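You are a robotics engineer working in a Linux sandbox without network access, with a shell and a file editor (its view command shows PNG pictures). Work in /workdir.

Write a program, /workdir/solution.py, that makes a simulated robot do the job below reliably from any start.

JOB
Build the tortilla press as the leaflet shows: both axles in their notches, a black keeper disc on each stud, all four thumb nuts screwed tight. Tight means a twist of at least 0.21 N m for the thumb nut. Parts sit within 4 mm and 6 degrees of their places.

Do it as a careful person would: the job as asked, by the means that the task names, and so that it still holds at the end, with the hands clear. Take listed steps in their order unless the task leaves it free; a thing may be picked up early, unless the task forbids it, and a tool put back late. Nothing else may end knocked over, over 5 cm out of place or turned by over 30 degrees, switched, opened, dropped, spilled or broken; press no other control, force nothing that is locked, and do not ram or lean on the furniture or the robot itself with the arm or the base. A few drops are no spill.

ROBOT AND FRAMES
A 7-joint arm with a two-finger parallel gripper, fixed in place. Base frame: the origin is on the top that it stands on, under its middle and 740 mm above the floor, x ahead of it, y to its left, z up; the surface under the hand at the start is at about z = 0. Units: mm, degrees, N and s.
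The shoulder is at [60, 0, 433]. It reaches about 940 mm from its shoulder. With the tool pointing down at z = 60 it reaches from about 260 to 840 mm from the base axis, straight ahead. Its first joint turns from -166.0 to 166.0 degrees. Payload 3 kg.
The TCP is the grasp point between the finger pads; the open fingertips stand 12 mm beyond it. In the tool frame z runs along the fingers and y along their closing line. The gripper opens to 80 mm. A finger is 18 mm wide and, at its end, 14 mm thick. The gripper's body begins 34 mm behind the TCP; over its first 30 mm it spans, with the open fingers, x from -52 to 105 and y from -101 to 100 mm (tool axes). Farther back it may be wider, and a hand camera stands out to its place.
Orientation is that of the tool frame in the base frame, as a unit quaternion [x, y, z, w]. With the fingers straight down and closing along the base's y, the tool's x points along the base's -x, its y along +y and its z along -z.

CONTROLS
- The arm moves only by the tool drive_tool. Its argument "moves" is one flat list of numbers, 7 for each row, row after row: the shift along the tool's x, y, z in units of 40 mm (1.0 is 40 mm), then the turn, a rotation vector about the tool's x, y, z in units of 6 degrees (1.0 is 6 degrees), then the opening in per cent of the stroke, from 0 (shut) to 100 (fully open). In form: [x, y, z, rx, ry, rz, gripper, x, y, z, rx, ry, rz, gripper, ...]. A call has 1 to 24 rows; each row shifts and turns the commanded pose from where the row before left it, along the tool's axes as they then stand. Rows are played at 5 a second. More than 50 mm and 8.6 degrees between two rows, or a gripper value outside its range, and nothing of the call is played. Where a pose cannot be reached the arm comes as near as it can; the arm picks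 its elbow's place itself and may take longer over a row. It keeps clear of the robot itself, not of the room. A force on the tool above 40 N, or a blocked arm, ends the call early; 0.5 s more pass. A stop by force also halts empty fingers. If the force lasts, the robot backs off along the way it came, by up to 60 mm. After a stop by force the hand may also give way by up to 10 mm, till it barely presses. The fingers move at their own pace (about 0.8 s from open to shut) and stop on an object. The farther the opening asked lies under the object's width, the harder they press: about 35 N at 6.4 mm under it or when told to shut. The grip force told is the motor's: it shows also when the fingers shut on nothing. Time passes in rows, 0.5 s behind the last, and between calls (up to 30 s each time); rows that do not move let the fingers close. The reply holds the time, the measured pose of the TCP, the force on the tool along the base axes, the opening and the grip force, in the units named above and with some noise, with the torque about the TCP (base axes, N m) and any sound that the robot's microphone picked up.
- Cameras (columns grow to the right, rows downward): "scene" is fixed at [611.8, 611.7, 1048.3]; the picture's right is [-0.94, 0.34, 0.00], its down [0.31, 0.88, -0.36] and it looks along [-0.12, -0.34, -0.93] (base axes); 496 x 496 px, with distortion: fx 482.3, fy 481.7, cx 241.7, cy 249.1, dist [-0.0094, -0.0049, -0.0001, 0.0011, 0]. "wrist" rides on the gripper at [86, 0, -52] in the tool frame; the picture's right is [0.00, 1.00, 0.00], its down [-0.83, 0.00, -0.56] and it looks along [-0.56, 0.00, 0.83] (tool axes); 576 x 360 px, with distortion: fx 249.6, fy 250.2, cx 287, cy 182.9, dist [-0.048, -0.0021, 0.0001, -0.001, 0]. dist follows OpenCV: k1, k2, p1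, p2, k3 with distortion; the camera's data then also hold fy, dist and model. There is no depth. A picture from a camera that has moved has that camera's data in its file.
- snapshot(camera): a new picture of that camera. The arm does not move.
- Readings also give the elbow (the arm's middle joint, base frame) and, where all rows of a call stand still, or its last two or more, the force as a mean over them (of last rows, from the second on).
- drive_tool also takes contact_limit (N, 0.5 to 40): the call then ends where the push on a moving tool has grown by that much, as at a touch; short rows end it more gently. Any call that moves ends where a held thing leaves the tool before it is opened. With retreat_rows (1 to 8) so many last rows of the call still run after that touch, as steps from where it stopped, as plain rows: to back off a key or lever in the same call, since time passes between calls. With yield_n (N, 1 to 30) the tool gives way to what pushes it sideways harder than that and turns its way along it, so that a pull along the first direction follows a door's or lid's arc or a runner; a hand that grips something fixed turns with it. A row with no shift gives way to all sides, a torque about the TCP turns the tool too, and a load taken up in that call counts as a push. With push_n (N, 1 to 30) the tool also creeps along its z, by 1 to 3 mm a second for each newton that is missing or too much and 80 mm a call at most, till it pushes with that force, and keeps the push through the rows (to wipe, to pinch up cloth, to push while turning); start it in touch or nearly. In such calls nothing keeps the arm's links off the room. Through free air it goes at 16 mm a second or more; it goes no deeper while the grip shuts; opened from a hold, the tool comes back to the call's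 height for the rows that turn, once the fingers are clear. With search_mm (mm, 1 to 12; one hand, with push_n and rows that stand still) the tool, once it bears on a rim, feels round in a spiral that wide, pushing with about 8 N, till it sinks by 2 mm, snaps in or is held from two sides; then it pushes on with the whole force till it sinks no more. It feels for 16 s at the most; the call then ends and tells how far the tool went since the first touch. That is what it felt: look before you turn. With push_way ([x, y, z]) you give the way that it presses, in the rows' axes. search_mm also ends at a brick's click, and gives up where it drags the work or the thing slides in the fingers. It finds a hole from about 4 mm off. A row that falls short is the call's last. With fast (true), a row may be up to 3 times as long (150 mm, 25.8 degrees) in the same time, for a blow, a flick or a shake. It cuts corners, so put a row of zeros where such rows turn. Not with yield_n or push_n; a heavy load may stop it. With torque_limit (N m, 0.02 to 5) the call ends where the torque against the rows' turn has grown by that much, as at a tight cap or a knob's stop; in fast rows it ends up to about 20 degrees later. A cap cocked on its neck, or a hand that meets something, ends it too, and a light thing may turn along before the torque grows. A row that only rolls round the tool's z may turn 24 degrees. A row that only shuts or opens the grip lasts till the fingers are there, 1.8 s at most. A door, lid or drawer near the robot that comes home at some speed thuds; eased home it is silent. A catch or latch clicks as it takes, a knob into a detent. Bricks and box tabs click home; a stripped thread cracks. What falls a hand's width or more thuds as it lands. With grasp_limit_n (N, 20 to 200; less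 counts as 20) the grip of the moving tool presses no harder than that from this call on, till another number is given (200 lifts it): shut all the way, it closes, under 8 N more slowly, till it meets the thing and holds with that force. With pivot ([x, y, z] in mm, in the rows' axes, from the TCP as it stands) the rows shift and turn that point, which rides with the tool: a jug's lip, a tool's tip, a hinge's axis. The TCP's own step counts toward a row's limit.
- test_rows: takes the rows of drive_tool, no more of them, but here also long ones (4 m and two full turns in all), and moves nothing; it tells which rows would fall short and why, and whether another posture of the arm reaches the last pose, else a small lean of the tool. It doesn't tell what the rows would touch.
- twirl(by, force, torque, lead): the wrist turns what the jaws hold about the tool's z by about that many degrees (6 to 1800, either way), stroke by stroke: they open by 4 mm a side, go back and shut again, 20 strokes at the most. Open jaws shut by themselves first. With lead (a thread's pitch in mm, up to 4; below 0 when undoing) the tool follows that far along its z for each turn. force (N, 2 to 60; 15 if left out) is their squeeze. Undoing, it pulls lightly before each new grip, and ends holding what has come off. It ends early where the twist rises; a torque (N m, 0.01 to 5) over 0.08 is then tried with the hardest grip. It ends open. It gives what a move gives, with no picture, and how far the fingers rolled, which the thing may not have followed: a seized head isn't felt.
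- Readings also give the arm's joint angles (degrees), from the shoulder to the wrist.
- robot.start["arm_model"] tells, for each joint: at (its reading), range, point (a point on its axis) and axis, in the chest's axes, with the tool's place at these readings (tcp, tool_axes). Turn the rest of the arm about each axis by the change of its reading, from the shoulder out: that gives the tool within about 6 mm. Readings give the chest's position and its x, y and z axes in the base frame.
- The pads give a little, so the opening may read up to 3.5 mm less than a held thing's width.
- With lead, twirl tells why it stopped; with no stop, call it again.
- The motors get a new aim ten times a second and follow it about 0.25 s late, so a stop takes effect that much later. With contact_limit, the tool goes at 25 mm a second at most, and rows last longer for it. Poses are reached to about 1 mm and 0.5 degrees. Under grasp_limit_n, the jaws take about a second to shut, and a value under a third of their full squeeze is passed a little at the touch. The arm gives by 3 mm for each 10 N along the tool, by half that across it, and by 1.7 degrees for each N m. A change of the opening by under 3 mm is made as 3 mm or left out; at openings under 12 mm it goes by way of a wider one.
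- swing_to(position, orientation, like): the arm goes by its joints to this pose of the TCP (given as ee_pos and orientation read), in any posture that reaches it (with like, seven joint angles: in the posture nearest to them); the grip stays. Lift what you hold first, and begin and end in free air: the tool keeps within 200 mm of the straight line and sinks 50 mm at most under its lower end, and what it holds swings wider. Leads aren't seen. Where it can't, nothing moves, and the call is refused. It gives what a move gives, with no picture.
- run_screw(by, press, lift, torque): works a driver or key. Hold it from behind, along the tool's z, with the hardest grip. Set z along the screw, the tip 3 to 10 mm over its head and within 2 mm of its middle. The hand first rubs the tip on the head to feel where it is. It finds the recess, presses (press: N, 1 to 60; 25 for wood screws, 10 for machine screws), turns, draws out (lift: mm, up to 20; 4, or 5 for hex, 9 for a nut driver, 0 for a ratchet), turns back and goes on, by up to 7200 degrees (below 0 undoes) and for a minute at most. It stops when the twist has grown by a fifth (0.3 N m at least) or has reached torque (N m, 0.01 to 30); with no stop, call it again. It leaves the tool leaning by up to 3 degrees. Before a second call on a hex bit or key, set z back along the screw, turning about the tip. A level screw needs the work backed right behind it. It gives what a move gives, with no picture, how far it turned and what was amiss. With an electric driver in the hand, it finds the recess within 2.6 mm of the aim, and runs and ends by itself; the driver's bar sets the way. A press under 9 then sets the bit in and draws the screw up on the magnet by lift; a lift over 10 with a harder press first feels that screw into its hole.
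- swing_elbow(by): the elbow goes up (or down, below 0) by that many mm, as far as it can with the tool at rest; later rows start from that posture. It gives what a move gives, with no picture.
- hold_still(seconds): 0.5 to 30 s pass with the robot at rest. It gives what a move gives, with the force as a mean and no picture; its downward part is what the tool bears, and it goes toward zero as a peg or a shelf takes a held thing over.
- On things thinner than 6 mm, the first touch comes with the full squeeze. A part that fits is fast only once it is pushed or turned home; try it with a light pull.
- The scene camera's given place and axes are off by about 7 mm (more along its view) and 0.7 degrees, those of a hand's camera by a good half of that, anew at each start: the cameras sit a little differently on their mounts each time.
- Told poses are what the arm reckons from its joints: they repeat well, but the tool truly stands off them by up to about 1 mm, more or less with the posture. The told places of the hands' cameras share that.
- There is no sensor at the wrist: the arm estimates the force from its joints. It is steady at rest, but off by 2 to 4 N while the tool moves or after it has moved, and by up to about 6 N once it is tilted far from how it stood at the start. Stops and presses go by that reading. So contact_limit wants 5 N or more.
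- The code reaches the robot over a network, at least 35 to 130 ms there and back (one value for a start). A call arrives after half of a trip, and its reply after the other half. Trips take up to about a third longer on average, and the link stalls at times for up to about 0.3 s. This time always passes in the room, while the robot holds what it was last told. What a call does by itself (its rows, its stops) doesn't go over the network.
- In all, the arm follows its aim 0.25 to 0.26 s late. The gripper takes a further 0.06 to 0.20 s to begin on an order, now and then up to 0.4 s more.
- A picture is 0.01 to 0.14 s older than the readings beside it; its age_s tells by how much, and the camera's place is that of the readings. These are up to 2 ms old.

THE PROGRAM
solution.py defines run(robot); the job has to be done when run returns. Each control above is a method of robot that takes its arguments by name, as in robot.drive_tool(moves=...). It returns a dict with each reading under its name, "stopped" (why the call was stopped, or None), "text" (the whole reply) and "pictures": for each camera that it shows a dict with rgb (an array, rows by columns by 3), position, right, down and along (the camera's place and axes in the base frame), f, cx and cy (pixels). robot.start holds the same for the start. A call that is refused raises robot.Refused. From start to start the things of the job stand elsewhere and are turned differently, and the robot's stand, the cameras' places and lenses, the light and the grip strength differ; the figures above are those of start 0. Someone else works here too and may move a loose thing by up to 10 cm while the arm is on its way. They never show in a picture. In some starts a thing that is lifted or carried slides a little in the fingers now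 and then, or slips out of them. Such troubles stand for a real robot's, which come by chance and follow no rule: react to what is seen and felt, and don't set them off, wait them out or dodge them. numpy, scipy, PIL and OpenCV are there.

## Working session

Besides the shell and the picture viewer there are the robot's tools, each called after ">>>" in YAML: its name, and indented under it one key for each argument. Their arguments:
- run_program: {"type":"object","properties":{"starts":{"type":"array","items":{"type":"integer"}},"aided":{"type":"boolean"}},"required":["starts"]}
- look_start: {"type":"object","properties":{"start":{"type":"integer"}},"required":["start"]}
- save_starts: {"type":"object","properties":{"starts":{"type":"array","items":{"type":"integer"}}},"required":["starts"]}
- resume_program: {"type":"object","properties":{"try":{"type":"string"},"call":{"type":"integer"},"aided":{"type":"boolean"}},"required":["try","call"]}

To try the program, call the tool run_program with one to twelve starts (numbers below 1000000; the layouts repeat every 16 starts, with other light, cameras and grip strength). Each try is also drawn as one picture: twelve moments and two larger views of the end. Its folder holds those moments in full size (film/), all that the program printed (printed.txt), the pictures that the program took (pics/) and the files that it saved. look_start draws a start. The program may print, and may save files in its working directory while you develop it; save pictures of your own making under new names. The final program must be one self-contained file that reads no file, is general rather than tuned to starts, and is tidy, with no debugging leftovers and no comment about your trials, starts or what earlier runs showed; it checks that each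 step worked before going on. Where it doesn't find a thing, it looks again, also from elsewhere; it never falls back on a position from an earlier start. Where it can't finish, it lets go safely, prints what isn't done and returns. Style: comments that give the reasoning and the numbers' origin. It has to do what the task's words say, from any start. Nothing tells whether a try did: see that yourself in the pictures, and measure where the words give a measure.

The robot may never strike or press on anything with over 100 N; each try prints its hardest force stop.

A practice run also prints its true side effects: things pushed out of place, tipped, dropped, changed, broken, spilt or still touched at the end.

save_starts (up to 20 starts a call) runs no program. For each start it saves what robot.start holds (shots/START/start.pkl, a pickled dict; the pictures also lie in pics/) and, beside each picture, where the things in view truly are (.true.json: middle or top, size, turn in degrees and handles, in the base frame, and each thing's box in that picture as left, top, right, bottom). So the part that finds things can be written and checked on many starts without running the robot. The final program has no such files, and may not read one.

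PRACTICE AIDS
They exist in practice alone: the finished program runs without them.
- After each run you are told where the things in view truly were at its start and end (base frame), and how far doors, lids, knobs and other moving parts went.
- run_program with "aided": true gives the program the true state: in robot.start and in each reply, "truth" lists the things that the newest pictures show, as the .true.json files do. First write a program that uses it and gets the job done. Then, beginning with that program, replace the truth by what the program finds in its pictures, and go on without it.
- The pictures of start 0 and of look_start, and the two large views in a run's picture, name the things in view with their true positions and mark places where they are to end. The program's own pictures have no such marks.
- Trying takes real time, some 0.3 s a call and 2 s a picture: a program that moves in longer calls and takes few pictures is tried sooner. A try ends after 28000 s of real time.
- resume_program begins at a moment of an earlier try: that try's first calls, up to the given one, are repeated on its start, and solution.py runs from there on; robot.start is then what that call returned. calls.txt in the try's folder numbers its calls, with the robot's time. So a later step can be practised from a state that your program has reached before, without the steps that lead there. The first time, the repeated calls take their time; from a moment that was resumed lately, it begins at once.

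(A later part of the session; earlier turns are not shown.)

```bash
cd /workdir/dev; cat p4_job.py
```

```text
# -------------------------------------------------------------------------------------- the job

PARTS = {"plate": 1, "yoke": 1, "lever": 1, "post": 2, "disc": 4, "nut": 4}
WIDTH = {"yoke": 36., "plate": 26., "post": 32., "lever": 25., "disc": 40., "nut": 30.}
KEY_POINTS = {"yoke": [(0, -66, 0), (0, 66, 0)], "plate": [(-86, -53, 22), (-86, 53, 22)],
              "post": [(0, 7, 0), (0, 7, 64)], "lever": [(96, -31, 11), (96, 31, 11)],
              "disc": [(0, 0, 0)], "nut": [(0, 0, 0)]}
PITCH = 1.25   # of an M8 thread
SNUG = .25     # N m: over the 0.21 asked for, and within what even a weak grip passes on
CLUTCH = 36.   # N: with this squeeze the pads slip on a nut at about 0.4 N m
AWKWARD = 30.  # the cost of a grasp from which on a detour is worth its while
HOOK_GAP = 38  # the bar takes up 32 mm between fingers slanted by 25 degrees
SLIDING = np.array([1, 0, 1, 0, 1, 0])   # the tool's axes along and about which a part can slip on flat pads
PATIENCE = 4000   # s: the job takes about 1500, and a part that fell some 300 more
SURE = .55     # a true fit scores 0.7 and more, clutter under 0.45


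class Place:
    """Where a part belongs, in the base's frame, and how far above that it first meets anything."""

    def __init__(self, kind, name, x, y, z, entry, yaws=(0,)):
        self.kind, self.name, self.entry = kind, name, entry
        self.seated = 9 if kind == "nut" else 1.5   # a nut slides on only as far as the stud's plain tip
        self.poses = [flat(x, y, z, yaw) for yaw in yaws]
        # For a fit: a round part is bound to its stud, which makes its height tell from one picture.
        self.spread = np.array([.5, .5, 5, 2, 2, 1] if SHAPES[kind].drum else [3.] * 6)
        self.thing, self.rise = None, 0.   # the part that was put there, and how far above its seat
        self.sits = self.done = False

    def holds(self, seen):
        """Whether a part, as seen, is well within the 4 mm and 6 degrees that are allowed."""
        off = untwist(inv(self.thing.pose) @ seen.pose)
        return norm(off[:3]) < 3.2 and norm(off[3:]) < 5


def places():
    """The leaflet's steps 2 to 7. The posts' notches face each other; the lever lies on the bar."""
    studs = [(stud, f"{'tall' if stud in TALL_STUDS else 'short'} stud {i % 2 + 1}", z)
             for i, (stud, z) in enumerate(zip(SHORT_STUDS + TALL_STUDS, (62, 62, 96, 96)))]
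    round_ = range(0, 360, 15)
    return ([Place("yoke", "hinge yoke", -104, 0, BASE_TOP, 47, (0, 180)),
             Place("plate", "top plate", -18, 0, BASE_TOP, 14),
             Place("post", "lever post 1", 104, -37, 32, 85, (180,)),
             Place("post", "lever post 2", 104, 37, 32, 85),
             Place("lever", "press lever", 8, 0, 80, 16)]
            + [Place("disc", f"keeper disc on {name}", *stud, z, STUD_TOP[stud] - z, round_)
               for stud, name, z in studs]
            + [Place("nut", f"thumb nut on {name}", *stud, z + 9, STUD_TOP[stud] - z - 9, round_)
               for stud, name, z in studs])


class Grasp:
    """A way to hold a part. `pose` is the tool's in the part's frame once the pads lie flat on it.

    For reach or room the tool may come slanted across the closing line, or swivelled round its
    own z: the pads then square the part up.
    """

    def __init__(self, pose, width, cost, slant=0, swivel=0):
        self.pose, self.width, self.slant = pose, width, abs(slant)
        self.coming = pose @ twist([0, 0, 0, slant, 0, swivel])
        askew = np.radians(np.hypot(slant, swivel))
        self.span = (width + 19 * np.sin(askew)) / np.cos(askew)   # between pads some 19 mm across
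        self.cost = cost + abs(slant) / 2 + abs(swivel) / 2


def pinch(x, y, z, yaw, tip):
    """The tool at a point of a part, tipped about its closing line, which keeps the pads flat."""
    return flat(x, y, z, yaw) @ DOWN @ twist([0, 0, 0, 0, tip, 0])


def grasps(kind):
    """From above, for a part that stands upright."""
    # A spot is x, y, the TCP's height, the fingertips' least height, the tool's yaw, width, cost.
    slants = swivels = (0,)
    if kind == "yoke":      # on a block, across it or along it; the bridge between them is too low
        spots = [(0, y, 18, 1.2, yaw, 36, abs(y) / 20) for y in (-66, -44, 44, 66, -74, 74) for yaw in (90, -90)]
        spots += [(0, y, 18, 10, yaw, 52.6, 6) for y in (-57.5, 57.5) for yaw in (0, 180)]
        slants = range(-20, 21, 10)
    elif kind == "plate":   # on the bar, near the centre of mass
        spots = [(8, y, 34.5, 21.5, yaw, 26, abs(y) / 2.5) for y in (-24, -12, 0, 12, 24) for yaw in (90, -90)]
        slants = range(-25, 26, 5)
    elif kind == "post":    # high up, so that the stud comes through below the hand's body
        spots = [(0, 2, 57, 0, yaw, 32, 0) for yaw in (90, -90)] + [(0, 0, 57, 0, yaw, 46, 3) for yaw in (0, 180)]
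        slants, swivels = range(-20, 21, 5), range(-30, 31, 10)
    elif kind == "lever":   # with one end under the camera, which tells where it is in the fingers
        spots = [(x, 0, 14, 1.2, yaw, 25, cost) for x, yaw, cost in ((30, 180, 0), (-30, 0, 5), (-50, 0, 8))]
    else:                   # as deep as may be, or shallow enough to stay over a tray's rim
        depths = {"disc": ((1.2, 0), (3.5, 8), (5.7, 20)), "nut": ((2.5, 0), (6, 3), (10, 15))}[kind]
        spots = [(0, 0, 0, tips, yaw, WIDTH[kind], cost) for yaw in range(0, 360, 15) for tips, cost in depths]
    for (x, y, z, tips, yaw, width, cost), tip, slant, swivel in itertools.product(spots, range(-40, 41, 10), slants, swivels):
        if width < 40 or np.hypot(slant, swivel) < 6:   # held the long way, a part would stay wedged askew
            lowest = (FINGERTIP * np.cos(np.radians(tip)) + 9 * np.sin(np.radians(abs(tip)))
                      + (width / 2 + 14) * np.sin(np.radians(abs(slant))))
            yield Grasp(pinch(x, y, max(z, tips + lowest), yaw, tip), width,
                        cost + abs(tip) / (2 if SHAPES[kind].drum else 4), slant, swivel)


def rescues(kind):
    """From any side, and shallow ones too, for a part that has toppled or lies in a tight place."""
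    # A spot is x, y, z, the tool's yaw, width, cost.
    if kind == "post":
        heights = (7, 19, 32, 45, 57)
        spots = [(0, y, z, 90, 32, abs(y) / 4) for y in (0, -16, 16) for z in heights]
        spots += [(x, 0, z, 0, 46, 1 + abs(x) / 3) for x in (0, -11, 11) for z in heights]
    elif kind == "yoke":
        spots = [(x, y, z, 0, 52.6, abs(x) / 3) for x in (0, -12, 12) for y in (-57.5, 57.5) for z in (18, 24)]
        spots += [(0, y, z, 90, 36, abs(z - 13) / 3) for y in (-76, -58, -40, 40, 58, 76) for z in (13, 5, 21)]
    elif kind == "lever":
        spots = [(x, 0, z, 0, 25, abs(x) / 10 + abs(z - 11) / 3) for x in range(-95, 80, 24) for z in (11, 3, 19)]
    elif kind == "plate":
        spots = [(8, y, 37, 90, 26, abs(y) / 2.5) for y in (-36, -18, 0, 18, 36)]
    else:
        height = SHAPES[kind].drum[1]
        spots = [(0, 0, z, yaw, WIDTH[kind], abs(z - height / 2) / 2)
                 for z in (height / 2, height + 4) for yaw in range(0, 180, 15)]
    part = Thing(kind, flat(z=500))   # high over the table, so that only the part itself is in the way
    for (x, y, z, yaw, width, cost), side, tip in itertools.product(spots, (0, 180), range(-175, 180, 10)):
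        for slant in (0, -20, 20) if width < 40 and kind != "nut" else (0,):
            grasp = Grasp(pinch(x, y, z, yaw + side, tip), width, 10 + cost, slant)
            if body_at(round(grasp.span + 8)).clearance(part.pose @ grasp.coming, [part]) > 1.5:
                yield grasp


def hooks():
    """The fingers astride the plate's bar, slanted, and so deep that the lower one just meets the plate."""
    fingers = box_edges(hand_boxes(HOOK_GAP)[[0, 2]])
    for y, yaw, tip, slant in itertools.product((-24, -12, 0, 12, 24), (90, -90), range(-40, 41, 10), range(-30, 31, 5)):
        tool = pinch(8, y, 33, yaw, tip) @ twist([0, 0, 0, slant, 0, 0])
        back = (apply(tool, fingers)[:, 2].min() - 19.5) / tool[2, 2]
        yield Grasp(tool @ flat(z=-back), HOOK_GAP - 10, abs(y) / 2.5 + abs(tip) / 4 + abs(slant) / 2)


@functools.lru_cache(None)
def ways_to_hold(kind, all_round):
    """The best first."""
    return sorted([*grasps(kind), *(rescues(kind) if all_round else ())], key=lambda grasp: grasp.cost)


class Plan:
    def __init__(self, cost, thing, grasp, opening, target=None):
        self.cost, self.thing, self.grasp, self.opening, self.target = cost, thing, grasp, opening, target

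    def tool(self):
        return self.thing.pose @ self.grasp.coming


def crowding(clearance):
    """The cost of coming near things: none from 14 mm on."""
    return max(0., 14 - clearance) ** 2 / 10


def leaning(tool):
    """The cost of a hand that leans far: the arm tells forces badly then."""
    return max(0., tilt_of(tool) - 45) / 2


def awry(pose):
    """The cost of setting a part down on an edge; far more on another face, which only leads to another try."""
    angle = np.degrees(np.arccos(np.clip(pose[2, 2], -1, 1)))
    return angle / 4 if angle < 60 else angle


def uprights(thing):
    """A toppled part may be set on an edge, if it settles on its foot from there."""
    leans = {"post": (15,), "yoke": (20, 35), "disc": (20, 40), "nut": (20, 35)}.get(thing.kind, ()) if thing.witnesses else ()
    return FACES[:1] + [twist([0, 0, 0, 0, side * lean, 0]) for lean in leans for side in (-1, 1)]


def flanks(thing):
    """Its other faces."""
    return RESTS[thing.kind][1:] if thing.witnesses and not thing.shape.drum else []


class Job:
    def __init__(self, robot):
        self.robot, self.arm = robot, Arm(robot)
        self.stand = Thing("stand", np.eye(4))
        self.base = self.leaflet = None
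        self.trays, self.loose = [], []
        self.failed = []   # poses of the tool at which a grasp went wrong
        self.palette = {kind: [] for kind in PARTS}   # the parts' colours in today's light
        self.places = places()
        self.random = np.random.default_rng(0)

    # ---- what is known

    def built(self):
        return [place.thing for place in self.places if place.thing]

    def things(self, but=None):
        known = [self.stand, self.base, self.leaflet] + self.trays + self.loose + self.built()
        return [thing for thing in known if thing and thing is not but]

    def missing(self, kind):
        return PARTS[kind] - sum(thing.kind == kind for thing in self.loose + self.built() + [self.arm.held] if thing)

    def move_base(self, pose):
        for thing in self.built():
            thing.pose = pose @ inv(self.base.pose) @ thing.pose
        self.base.pose = pose

    def bench(self):
        """The corners of the stretch of table that is known to be there: what the trays and the base stand on."""
        corners = np.vstack([thing.corners().reshape(-1, 3) for thing in self.trays + [self.base]])
        return cv2.convexHull(corners[:, :2].astype(np.float32))[:, 0]

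    def floor(self, points, things=()):
        """The height of the table or the tray, or of these things, under each point."""
        heights = np.zeros(len(points))
        for tray in self.trays:
            heights[(abs(apply(inv(tray.pose), points)[:, :2]) < [150, 160]).all(1)] = TRAY_FLOOR
        for thing in things:
            local = apply(inv(thing.pose), points)[:, :2]
            for low, high in thing.shape.boxes:
                if (high - low)[:2].min() > 20:   # nothing comes to rest on a stud or an axle
                    under = ((local > low[:2]) & (local < high[:2])).all(1)
                    heights[under] = np.maximum(heights[under], thing.position[2] + high[2])
        return heights

    def refit(self, thing, views):
        """Fit a loose part as lying flat, or as tipped (on a tray's rim) where that is clearly better."""
        others, reaches = self.things(thing), (9, 6, 4, 3, 2, 1.5)
        if thing.witnesses:   # one picture does not tell all of a free pose, but the score is the new pictures' alone
            fit(thing, thing.witnesses + views, FREE, others, reaches[1:])
            return fit(thing, views, np.full(6, .2), others, (2, 1.5))
        level = Thing(thing.kind, flat(*thing.position[:2], self.floor(thing.position[None], [self.base] + self.built())[0], yaw_of(thing.pose)))
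        fit(level, views, LYING, others, reaches)
        fit(thing, views, ASKEW, others, reaches)
        foot = apply(thing.pose, box_edges(thing.shape.boxes))
        propped = tilt_of(thing.pose) > 5 and min(other.distance(foot).min() for other in others) < 2
        sunk = (self.floor(foot) - foot[:, 2]).max() > 3
        if sunk or thing.score < level.score + (.03 if propped else .25):
            thing.pose, thing.score = level.pose, level.score

    def plausible(self, thing, views):
        """A candidate has to be within reach, seen sharply enough, and must not stand in something known."""
        if thing.kind == "lever" and not np.any([view.sees(apply(thing.pose, thing.shape.face * 1.2)) for view in views], 0).all():
            return False   # it takes both ends to tell which has the axle
        inside = apply(thing.pose, inside_of(thing.shape, 200))
        grain = min(view.grain(thing.position) for view in views)
        return (150 < polar(thing.position)[0] < 1000 and grain < (2.6 if thing.shape.drum else 6)
                and (inside[:, 2] > self.floor(inside, [self.base]) - 5).all()   # it may well stand round a stud
                and all(other.distance(inside).min() > -1 - Body.MARGIN.get(other.kind, 0)
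                        for other in self.things(self.base) if other.kind != "tray"))

    def discover(self, views, low, high):
        """Search a patch of the table for the parts that are not accounted for."""
        survey = Survey(views, low, high, self.things())
        for kind in PARTS:
            for thing in survey.find(kind, self.missing(kind) + 4) if self.missing(kind) > 0 else ():
                near = survey.best_views(thing)
                if thing.score > SURE - .2 and near and self.floor(thing.position[None], [self.base])[0] <= TRAY_FLOOR:
                    self.refit(thing, near)
                    if self.missing(kind) > 0 and thing.score > SURE and self.plausible(thing, near):
                        self.palette[kind] += [view.colours(thing, self.things()) for view in near]
                        self.loose.append(thing)
                        survey.others.append(thing)
                        survey.layers.clear()

    def hunt(self, views, centre, expected=None):
        """The same round a place where a part fell: it may lean on something, or have toppled."""
        for kind in PARTS:
            if self.missing(kind) > 0 and self.palette[kind]:
                props = [self.base] + self.built() + self.loose
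                hunt = Hunt(kind, self.palette[kind], views, centre, self.things(), lambda points: self.floor(points, props))
                found = hunt.find(self.random, [expected.pose] if expected and expected.kind == kind else [])
                found = [thing for thing in found if thing.score > SURE and self.plausible(thing, views)]
                print('  hunt', kind, centre.round().tolist(), [(apply(t.pose, middle_of(t.shape)).round().tolist(), t.pose[2, :3].round(2).tolist(), round(t.score, 2), round(t.shown), round(float(t.like), 2)) for t in found[:3]])  #D
                if found:
                    self.adopt(found[0], views)

    def adopt(self, thing, views):
        """Take note of a part that was found after a fall. It may even have dropped right into a place."""
        for place in self.places:
            for pose in place.poses if place.kind == thing.kind and not place.thing else ():
                off = untwist(inv(self.base.pose @ pose) @ thing.pose)
                if norm(off[:2]) < 3 and off[2] < place.seated + 2 and norm(off[3:]) < 9:
                    place.thing, place.rise = Thing(thing.kind, self.base.pose @ pose), max(0., off[2])
                    return
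        self.loose.append(thing)
        level = copy.copy(thing)
        self.refit(level, views)
        if thing.pose[2, 2] > np.cos(np.radians(6)) and abs(level.position - thing.position).max() < 2.5:
            thing.pose = level.pose
        else:
            thing.witnesses = views

    def observe(self, view, centre):
        """Bring the loose parts round a place up to date: someone may have moved them."""
        for thing in list(self.loose):
            top = apply(thing.pose, thing.shape.point[thing.shape.search])
            others = self.things(thing)
            if view.sees(top, others).mean() > .6 and view.grain(top).min() < 1.3:
                self.refit(thing, [view])
                if thing.score < (.35 if thing.witnesses else SURE):   # a toppled part shows few edges
                    self.loose.remove(thing)
        self.discover([view], centre[:2] - 200, centre[:2] + 200)

    # ---- looking round

    def view_from(self, target, z, roll, tip=0):
        """A wrist picture of the target, from the TCP height z, with the tool at this roll."""
        tool = tool_at(*polar(target), z, roll) @ twist([0, 0, 0, 0, tip, 0])
        ray = tool[:3, :3] @ CAMERA[:3, :3] @ [0, -.15, 1]  # a little above the picture's middle: no fingers
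        eye = apply(tool, CAMERA[:3, 3])
        tool[:2, 3] += (target - eye - ray * (target[2] - eye[2]) / ray[2])[:2]
        tool, body = self.arm.within_reach(tool), self.arm.body()
        while tool[2, 3] < SAFE_Z and not (body.clearance(tool, self.things()) > 20
                                           and self.arm.reaches(tool, self.things())):
            tool = self.arm.within_reach(raised(tool, 25))
        self.arm.travel(tool, self.things())
        return self.arm.look()

    def views_round(self, spot):
        """Three pictures of a place from well apart, never quite the same. Near the robot the camera has to look inward."""
        rolls = (100, 185, -100) if polar(spot)[0] < 330 else (0, 110, -100 if polar(spot)[0] > 650 else 185)
        return [self.view_from(spot * [1, 1, 0], 210, roll + self.random.uniform(-4, 10), self.random.uniform(-10, 10))
                for roll in rolls]

    def search(self, around):
        """Look for the parts that are not accounted for, outward from some places.

        The hand keeps to the known stretch of table: a wall may stand anywhere beyond it.
        """
        bench = self.bench()
        spots = [apply(self.base.pose, np.array([x, y, 0.])) for x, y in itertools.product(range(-800, 801, 160), repeat=2)]
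        spots = [spot for spot in spots if cv2.pointPolygonTest(bench, spot[:2].tolist(), True) > -130
                 and 180 < polar(spot)[0] < 950
                 and all(thing.distance(spot[None] + [0, 0, 70])[0] > 0 for thing in (self.stand, self.leaflet))]
        spots.sort(key=lambda spot: norm(spot - around, axis=1).min())
        # From a second side, what was hidden or glaring shows. Near the robot the camera has to look inward.
        views = []
        for spot, side in [(spot, side) for group in (around, spots) for side in (0, 1) for spot in group]:
            if not any(self.missing(kind) for kind in PARTS):
                return
            views.append(self.view_from(spot, 200, 100 if side else 180 if polar(spot)[0] < 330 else 0))
            self.observe(views[-1], spot)
            if side and self.arm.drops:   # what fell may have rolled away, or knocked something over
                self.hunt(sorted((view for view in views if view.sees(spot[None])[0]), key=lambda view: view.grain(spot))[:3], spot)
            print('  searched', spot.round().tolist(), side, {k: self.missing(k) for k in PARTS if self.missing(k)})  #D

    def scene_view(self):
        return View(self.robot.snapshot(camera="scene")["pictures"]["scene"])

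    def find_base(self):
        """The scene camera says where to look; the wrist camera has to confirm it."""
        scene = self.scene_view()
        middle = scene.eye - scene.pose[:3, 2] * scene.eye[2] / scene.pose[2, 2]
        survey = Survey([scene], middle[:2] - 600, middle[:2] + 600, [self.stand])
        spots = [thing.position for thing in survey.find("base", 6, 0., (8, 5, 3, 2, 1.5))[:2]]
        spots += [middle] + [middle + 250 * heading(a) for a in range(0, 360, 90)]
        for spot in spots:
            view = self.view_from(spot, SAFE_Z, 0)
            found = Survey([view], spot[:2] - 300, spot[:2] + 300, [self.stand]).find("base", 3, 0., (6, 4, 3, 2, 1.5))
            if found and found[0].score > SURE:
                self.base = found[0]
                return view
        raise Trouble("the press base was not found")

    def find_leaflet(self, views):
        """Any long edge is a candidate, so many are tried, and the best has to fit very well."""
        centre = self.base.position
        for angle in range(0, 450, 90):
            found = Survey(views, centre[:2] - 600, centre[:2] + 600, self.things()).find("leaflet", 40, 0., (8, 5, 3, 2, 1.5))
            if found and found[0].score > .8:
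                self.leaflet = found[0]
                return
            views = views[:4] + [self.view_from(centre + 250 * heading(angle), SAFE_Z, roll) for roll in (0, 150)]
        raise Trouble("the leaflet was not found, so the arm can't be kept clear of it")

    def calibrate(self, views):
        """Fit the base and the camera's mount together. The table is at z = 0 to about 1 mm."""
        self.base.pose = flat(*self.base.position[:2], 0, yaw_of(self.base.pose))
        self.arm.mount = fit(self.base, views, np.array([20, 20, .2, .02, .02, 20]), (),
                             (6, 5, 4, 3, 2, 1.5, 1.5), mount=self.arm.mount)

    def survey(self):
        arm = self.arm
        arm.fingers(80)
        arm.line(arm.within_reach(raised(arm.pose, max(0, SAFE_Z - arm.pose[2, 3]))))
        view = self.find_base()
        centre = self.base.position.copy()
        views = [view] + [self.view_from(centre, SAFE_Z, roll) for roll in (90, 180, -90)]
        self.calibrate(views)
        self.find_leaflet(views)
        # Nearer and tipped views tell the mount's shift from its turn.
        views += [self.view_from(centre + [0, 0, BASE_TOP], 190, roll, tip)
                  for roll, tip in ((-90, 0), (0, 20), (90, -15), (180, 10))]
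        self.calibrate(views)
        around = Survey(views, centre[:2] - 600, centre[:2] + 600, self.things())
        for tray in around.find("tray", 5, 0., (6, 4, 3, 2, 1.5)):
            if tray.score > SURE and all(norm(tray.position - other.position) > 200 + 80 * (other.kind == "tray")
                                         for other in self.trays + [self.base]):
                self.trays.append(tray)
        for tray in sorted(self.trays, key=lambda tray: polar(tray.position)[0]):
            near = [self.view_from(tray.position, 300, roll) for roll in (90, 0)]
            fit(tray, near, LEVEL, self.things(tray))
            views += near
        self.trays = [tray for tray in self.trays if tray.score > SURE]
        self.discover(views, self.bench().min(0) - 150, self.bench().max(0) + 150)
        self.search(np.array([thing.position * [1, 1, 0] for thing in self.trays + [self.base]]))
```

```bash
cd /workdir/dev; sed -n 1,330p p5_pick.py
```

```text
    # ---- choosing a grasp

    def goal_cost(self, goal, width, entry):
        """What speaks against letting go of a part with the tool at this pose; infinite if it can't be."""
        things = self.things()
        if not all(self.arm.reaches(T, things) for T in (goal, raised(goal, entry + 25))):
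            return np.inf
        body = body_at(round(width + 6))
        tips = apply(goal, body.points[body.points[:, 2] > 0])
        clearance = body.clearance(goal, things) if (tips[:, 2] > self.floor(tips) - 2).all() else -1
        return np.inf if clearance < 0 else crowding(clearance) / 2 + abs(roll_of(goal) - 45) / 100 + leaning(goal)

    def room_for(self, thing, grasp, opening):
        """The clearance with which the open fingers come down for this grasp."""
        tool, others, body = thing.pose @ grasp.coming, self.things(thing), body_at(opening)
        tips = apply(tool, body.points[body.points[:, 2] > 0])
        sunk = (self.floor(tips) - tips[:, 2]).max() + .2
        if sunk > 0:
            return -sunk
        clearance = body.clearance(tool, others)
        return clearance if clearance < -2 else min(clearance, *(body.clearance(tool @ flat(z=-back), others) for back in (12, 30)))

    def pick_cost(self, thing, grasp):
        """The cost of this grasp as the part lies, and the opening to come with (or None)."""
        tool, others, best = thing.pose @ grasp.coming, self.things(thing), (np.inf, None)
        for play, cost in ((10, 0), (6, 4)) if tool[2, 2] < STEEP else ():
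            clearance = self.room_for(thing, grasp, round(grasp.span + play))
            if clearance >= .5 and cost + crowding(clearance) < best[0]:
                best = cost + crowding(clearance), round(grasp.span + play)
            if not -2 < clearance < 8:   # a narrower opening would make no difference
                break
        if best[1] is None or not all(self.arm.reaches(T, others) for T in (tool, raised(tool, 25))):
            return np.inf, None
        before = self.arm.within_reach(tool @ flat(z=-75))
        if not self.arm.reaches(before) or body_at(best[1]).clearance(before, others) < .5:
            return np.inf, None
        return best[0] + leaning(tool) + 15 * sum(norm(untwist(inv(failed) @ tool)) < 12 for failed in self.failed), best[1]

    def plan(self, thing, targets, entry=0, limit=np.inf, all_round=False):
        """The best way to take the thing to one of the target poses; None if all cost more than the limit."""
        best, goals, ups = None, {}, np.array([target[2, :3] for target in targets]).reshape(-1, 3)
        for grasp in ways_to_hold(thing.kind, all_round or bool(thing.witnesses)):
            if grasp.cost >= limit:
                break
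            steep = ups @ grasp.pose[:3, 2] < STEEP
            cost, opening = self.pick_cost(thing, grasp) if steep.any() else (np.inf, None)
            for target in itertools.compress(targets, steep):
                least = cost + grasp.cost + awry(target)
                if least < limit:
                    key = ((target @ grasp.pose).round(1) + 0.).tobytes()
                    if key not in goals:
                        goals[key] = self.goal_cost(target @ grasp.pose, grasp.width, entry)
                    if least + goals[key] < limit:
                        limit = least + goals[key]
                        best = Plan(limit, thing, grasp, opening, target)
        return best

    def plan_for(self, things, place):
        """The best way to bring any of the things to the place, or None."""
        best, targets = None, [self.base.pose @ pose for pose in place.poses]
        for thing in things:
            best = self.plan(thing, targets, place.entry, best.cost if best else np.inf) or best
        return best

    def without(self, *things):
        """A copy for planning ahead, from which these loose parts are gone."""
        later = copy.copy(self)
        later.loose = [other for other in self.loose if other not in things]
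        return later

    def plan_aside(self, thing, limit=np.inf, moves=3):
        """The best way to put the thing down upright on a free spot, or None.

        The hand turns a part by 90 degrees at most. One that it can't right in one move is first
        laid on a side from which it can, and before that, if need be, brought out into the open.
        """
        spots = self.free_spots(thing, uprights(thing))
        best = self.plan(thing, spots, limit=limit) or self.plan(thing, spots, limit=limit, all_round=True)
        for left in range(1, moves) if limit == np.inf else ():
            sides = [] if best else self.free_spots(thing, flanks(thing))
            for group in np.array_split(self.random.permutation(sides), 12) if sides else ():
                first = self.plan(thing, group)
                if first:
                    halfway = Thing(thing.kind, first.target)
                    halfway.witnesses = thing.witnesses
                    rest = self.without(thing).plan_aside(halfway, moves=left)
                    if rest and (not best or first.cost + rest.cost < best.cost):
                        best, first.cost = first, first.cost + rest.cost
                    if rest and left > 1:   # to compare such long plans would take too long
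                        break
        return best

    def free_spots(self, thing, turns=FACES[:1]):
        """Poses at which a part may be set aside: the roomiest on the stretch of table that is known."""
        bench, others, cell = self.bench(), self.things(thing), 8.
        x, y = np.meshgrid(*map(np.arange, bench.min(0), bench.max(0), (cell, cell)))
        spots = np.c_[x.ravel(), y.ravel(), np.zeros(x.size)]
        spots[:, 2] = self.floor(spots)
        gaps = np.array([other.distance(spots + [0, 0, 4]) for other in others]
                        + [[cv2.pointPolygonTest(bench, spot, True) for spot in spots[:, :2].tolist()]])
        # Low things need only leave room for the fingers, high ones for the hand's body as well.
        needs = np.array([50 * (other.corners()[..., 2].max() > 40) for other in others] + [0])
        gap, room = (a.min(0).reshape(x.shape).astype(np.float32) for a in (gaps, gaps - needs[:, None]))
        remote = np.maximum(abs(norm(spots[:, :2] - SHOULDER[:2], axis=1) - 500) - 170, 0)   # near a limit of reach
        poses = []
        for turn, yaw in itertools.product(turns, range(0, 360, 45)):
            turn = flat(yaw=yaw) @ turn @ pose_of(-middle_of(thing.shape))
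            corners, foot = Thing(thing.kind, turn).corners().reshape(-1, 3), np.zeros((35, 35), np.uint8)
            cv2.fillConvexPoly(foot, cv2.convexHull((corners[:, :2] / cell + 17).round().astype(np.int32)), 1)
            least_gap, least_room = (cv2.erode(a, foot, borderType=cv2.BORDER_CONSTANT, borderValue=0).ravel() for a in (gap, room))
            worth = np.where(least_gap > 8, np.minimum(least_room, 45) - remote / 2, -np.inf)
            for _ in range(3):
                if worth.max() > -np.inf:
                    spot = spots[worth.argmax()]
                    poses.append(flat(*spot) @ raised(turn, -corners[:, 2].min()))
                    worth[norm(spots - spot, axis=1) < 80] = -np.inf
        return poses

    # ---- taking a part

    def come_down(self, plan):
        """Look at the part from near by and bring the fingers down to it. Returns whether they got there."""
        arm, thing, grasp = self.arm, plan.thing, plan.grasp
        print('  plan %s cost %.1f open %d' % (thing.kind, plan.cost, plan.opening), untwist(grasp.pose @ inv(DOWN)).round().tolist(), untwist(inv(grasp.pose) @ grasp.coming)[3:].round().tolist(), 'tilt %.0f' % tilt_of(plan.tool()))  #D
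        self.failed.append(plan.tool())   # until it has worked, so that a next try takes another grasp
        arm.opening = plan.opening
        arm.travel(arm.within_reach(plan.tool() @ flat(z=-75)), self.things())
        views = [arm.look()]
        moved = (Fell if thing.witnesses else Moved)(f"the {thing.kind} is not where it was", thing.position)
        self.observe(views[0], thing.position)
        if thing not in self.loose or norm(thing.position - moved.where) > 8:
            raise moved
        if self.room_for(thing, grasp, plan.opening) < -1:   # the hand's model is that much on the safe side
            raise Trouble(f"from near by, the {thing.kind} calls for another grasp")
        depth = min(55, thing.corners()[..., 2].max() - plan.tool()[2, 3] + FINGERTIP + 8)
        arm.line(plan.tool() @ flat(z=-depth), 8, 1, contact_limit=12)
        views.append(arm.look())
        self.refit(thing, views)
        last = Thing(thing.kind, thing.pose)   # the earlier picture alone would vouch for a part that has gone since
        fit(last, views[1:], np.ones(6), self.things(thing), (2, 1.5))
        print('  take', thing.position.round(1).tolist(), round(yaw_of(thing.pose), 1), 'score %.2f last %.2f' % (thing.score, last.score), 'tilt %.1f' % tilt_of(thing.pose))  #D
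        if last.score < .35:
            self.loose.remove(thing)
            arm.line(arm.pose @ flat(z=-30))
            raise moved
        arm.settle(plan.tool() @ flat(z=-depth), within=.7)
        arm.line(plan.tool(), 3, 1, contact_limit=8)
        return untwist(inv(plan.tool()) @ arm.pose)[2] > -2.5

    def take(self, plan):
        arm, thing, grasp = self.arm, plan.thing, plan.grasp
        there = self.come_down(plan)
        if there:
            arm.fingers(0)
        print('  gap', arm.gap, arm.reply['gripper_force'], untwist(inv(plan.tool()) @ arm.pose).round(1).tolist())  #D
        if not there or not grasp.width - 4.5 < arm.gap < grasp.span + 2:
            arm.fingers(plan.opening)
            arm.line(plan.tool() @ flat(z=-55), 8)
            if arm.drops:   # it may lie otherwise than it seemed
                self.loose.remove(thing)
            raise Fell(f"the fingers did not get round the {thing.kind}", thing.position)
        self.failed.pop()
        self.loose.remove(thing)
        arm.held, arm.squared = thing, inv(grasp.pose)
        arm.grip = inv(twist(untwist(inv(plan.tool()) @ arm.pose) * SLIDING)) @ arm.squared
        # Straight up, till it is off the stud or out from between what it lay against.
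        body, things = arm.body(), self.things()
        lift = next((h for h in range(25, 100, 5) if body.clearance(raised(arm.pose, h), things) > 2), 100)
        arm.line(arm.within_reach(raised(arm.pose, lift)) if lift > 25 else raised(arm.pose, lift), 6, 1, contact_limit=25)

    def draw_near(self, plate):
        """Far out, the hand comes at the bar too slanted to pinch it; but it can hook it and draw the plate nearer."""
        arm, others, inward = self.arm, self.things(plate), -heading(polar(plate.position)[1])
        way = inward + plate.pose[:3, 0] * np.sign(plate.pose[:3, 0] @ inward) * [1, 1, 0]
        way, points, free = way / norm(way), apply(plate.pose, box_edges(plate.shape.boxes) + [0, 0, 1]), 0
        while free < 70 and all(other.distance(points + (free + 2) * way).min() > 2 for other in others):
            free += 2
        if free < 15 or polar(plate.position)[0] < 700:
            return False
        plans = [Plan(hook.cost + self.pick_cost(plate, hook)[0], plate, hook, HOOK_GAP) for hook in hooks()]
        plan = min(plans, key=lambda plan: plan.cost)
        if plan.cost == np.inf:
            return False
        if self.come_down(plan):
            start = arm.pose
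            arm.line(flat(*(free + 2) * way) @ start, 4, 1, contact_limit=15)
            plate.pose = flat(*((arm.pose - start)[:3, 3] @ way - 3) * way) @ plate.pose
            self.failed.pop()
        arm.line(flat(*-2 * way) @ arm.pose @ flat(z=-30), 8)
        return True

    def slide_out(self, thing):
        """Press the shut fingers on a disc or nut that is hemmed in, and draw it to where they get round it."""
        arm, others, later = self.arm, self.things(thing), self.without(thing)
        spots, props = self.free_spots(thing), [self.base] + self.built()
        points = apply(thing.pose, inside_of(thing.shape, 200))
        top = flat(z=thing.shape.drum[1] + FINGERTIP)
        presses = [Grasp(top @ flat(yaw=yaw) @ DOWN, 0, 0) for yaw in range(0, 360, 15)]
        for limit, length, angle in itertools.product((12, AWKWARD), range(10, 80, 10), range(0, 360, 15)):
            way = [flat(*d * heading(angle)) for d in np.linspace(0, length, length // 5 + 1)]
            moved = Thing(thing.kind, way[-1] @ thing.pose)
            foot = moved.position + [8 * heading(a) for a in range(0, 360, 90)]
            if ((abs(self.floor(foot, props) - moved.position[2]) > 2.5).any()
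                    or any(other.distance(apply(step, points)).min() < 0 for step in way[1:] for other in others)
                    or not later.plan(moved, spots, limit=limit)):
                continue
            rooms = [min(later.room_for(Thing(thing.kind, step @ thing.pose), press, 0) for step in way)
                     if arm.reaches(thing.pose @ press.pose, others) else -1 for press in presses]
            if max(rooms) > 1:
                print('  slide', thing.kind, length, angle, '%.1f' % max(rooms))  #D
                if self.come_down(Plan(0, thing, presses[np.argmax(rooms)], 0)):
                    arm.play([arm.pose] * 3, push_n=10)
                    arm.line(way[-1] @ arm.pose, 2, push_n=10)
                arm.line(arm.pose @ flat(z=-30), 8)
                self.look_over(thing, Thing(thing.kind, way[-1] @ thing.pose))
                return True
        return False

    def measure_grip(self, view):
        """Fit the held part. Flat pads leave it free only to slide on them and to turn about their axis."""
        arm, thing = self.arm, self.arm.held
        square, wedged = np.array([5, .5, 5, 1, 8, 1]), np.array([5, 2, 5, 5, 5, 5])
        near, wide = (4, 3, 2, 1.5, 1.5), (16, 12, 8, 6, 4, 3, 2, 1.5, 1.5)
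        expected = twist(untwist(arm.grip @ inv(arm.squared)) * SLIDING) @ arm.squared
        tries = [(expected, square, near), (arm.grip, square, near), (expected, square, wide)]
        tries += [(twist([x, 0, z, 0, turn, 0]) @ expected, square, wide) for turn in (0, 8, -8, 16, -16, 25, -25, 35, -35)
                  for x, z in ((0, 2), (0, 5), (6, 0), (-6, 0))]
        tries += [(twist([0, 0, 0, a, 0, b]) @ expected, wedged, wide) for a, b in itertools.product((0, 6, -6), repeat=2)]
        best = -np.inf
        for k, (grip, spread, reaches) in enumerate(tries):
            rival = Thing(thing.kind, arm.pose @ grip)
            fit(rival, [view], spread, (), reaches, frame=inv(grip))
            # A part turned far round can show much the same outline, so such a fit has to be far better.
            turned = norm(untwist(inv(arm.pose @ arm.grip) @ rival.pose)[3:])
            merit = rival.score - .012 * max(0, turned - 3) - .1 * (spread is wedged)
            if merit > best + .03:
                best, thing.pose, thing.score = merit, rival.pose, rival.score
            if k > 1 and best > .62:
                break
        print('  grip', untwist(inv(arm.pose) @ thing.pose @ inv(arm.grip)).round(1).tolist(), '%.2f' % thing.score, k, arm.gap)  #D
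        if best < .42:
            return False
        arm.grip = inv(arm.pose) @ thing.pose
        if thing.kind == "lever":   # its far end is hidden; the pads tell its heading better than its near end does
            arm.grip = twist(untwist(arm.grip @ inv(arm.squared)) * SLIDING) @ arm.squared
        return True

    # ---- setting it down

    def lower(self, goal, entry):
        """Go straight down till the part bears, slowly where it may meet something. Returns its height."""
        arm = self.arm
        height = arm.pose[2, 3] - goal[2, 3]
        start = raised(arm.pose, -height)
        heights = [height]
        while heights[-1] > -3:
            heights.append(heights[-1] - (3 if 9 < heights[-1] < entry - 5 else .8))
        arm.play([raised(start, h) for h in heights[1:]], contact_limit=6)
        print('  lowered', untwist(inv(goal) @ arm.pose).round(1).tolist(), 'h %.1f' % (arm.pose[2, 3] - goal[2, 3]), arm.reply['force'])  #D
        return arm.pose[2, 3] - goal[2, 3]

    def let_go(self):
        arm, thing = self.arm, self.arm.held
        thing.pose, arm.held = arm.pose @ arm.grip, None
        arm.fingers(min(80, arm.gap + 8))
        arm.line(arm.pose @ flat(z=-25), 8)
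        return thing

    def set_aside(self, target=None):
        """Put the held part down at the target, else where there is most room; it is a loose part again."""
        arm = self.arm
        self.measure_grip(arm.look())

        def cost(spot):
            return self.goal_cost(spot @ inv(arm.grip), arm.gap + 2, 0) + awry(spot)

        if target is None or cost(target) == np.inf:
            target = min(self.free_spots(arm.held, uprights(arm.held) + flanks(arm.held)), key=cost, default=None)
        if target is None:
            raise Trouble(f"there is no room to put the {arm.held.kind} down")
        arm.travel(raised(target @ inv(arm.grip), 40), self.things())
        self.measure_grip(arm.look())   # it may have turned in the fingers as the hand turned
        goal = target @ inv(arm.grip)
        goal = goal if norm(untwist(inv(goal) @ arm.pose)[3:]) < 10 else raised(arm.pose, -40)
        if not arm.line(raised(goal, 8), 4, contact_limit=8):
            self.lower(goal, 0)
        thing = self.let_go()
        self.loose.append(thing)
        if thing.witnesses:
            self.look_over(thing, thing)

    def look_over(self, thing, expected):
        """See how a loose part has settled."""
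        self.arm.opening = 60   # the fingers hide less when they are apart
        views = self.views_round(expected.position)
        self.loose.remove(thing)
        self.hunt(views, expected.position, expected)

    def shift(self, plan):
        self.take(plan)
        self.set_aside(plan.target)

    def press(self, but=None):
        """The base with what is built on it, as one thing."""
        press = Thing("base", self.base.pose)
        press.shape = base_shape()
        for thing in self.built():
            if thing is not but:
                press.shape.join(thing.shape, inv(self.base.pose) @ thing.pose)
        return press

    def measure_base(self, view, but=None):
        """The arm is up to 1 mm off its told pose and the base may slide, so it is fitted anew from here."""
        hiding = [thing for thing in (self.arm.held, but) if thing]
        near, wide = self.press(but), self.press(but)
        fit(near, [view], np.array([2, 2, .7, .05, .05, 1]), hiding, (5, 3, 2, 1.5, 1.5))
        fit(wide, [view], np.array([10, 10, .7, .05, .05, 5]), hiding, (16, 12, 8, 5, 3, 2, 1.5, 1.5))
        if near.shown < 100:   # the plate in the fingers can hide all but a stud, too little to go by
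            return True
        seen = wide if wide.score > near.score + .05 else near
        print('  base', untwist(inv(self.base.pose) @ seen.pose).round(1).tolist(), '%.2f %.2f' % (near.score, wide.score))  #D
        if seen.score > .4:
            self.move_base(seen.pose)
        return seen.score > .4

    def refind_base(self):
        """Look for the base from above, where a near look has not shown it."""
        centre = self.base.position
        for roll in (0, 100):
```

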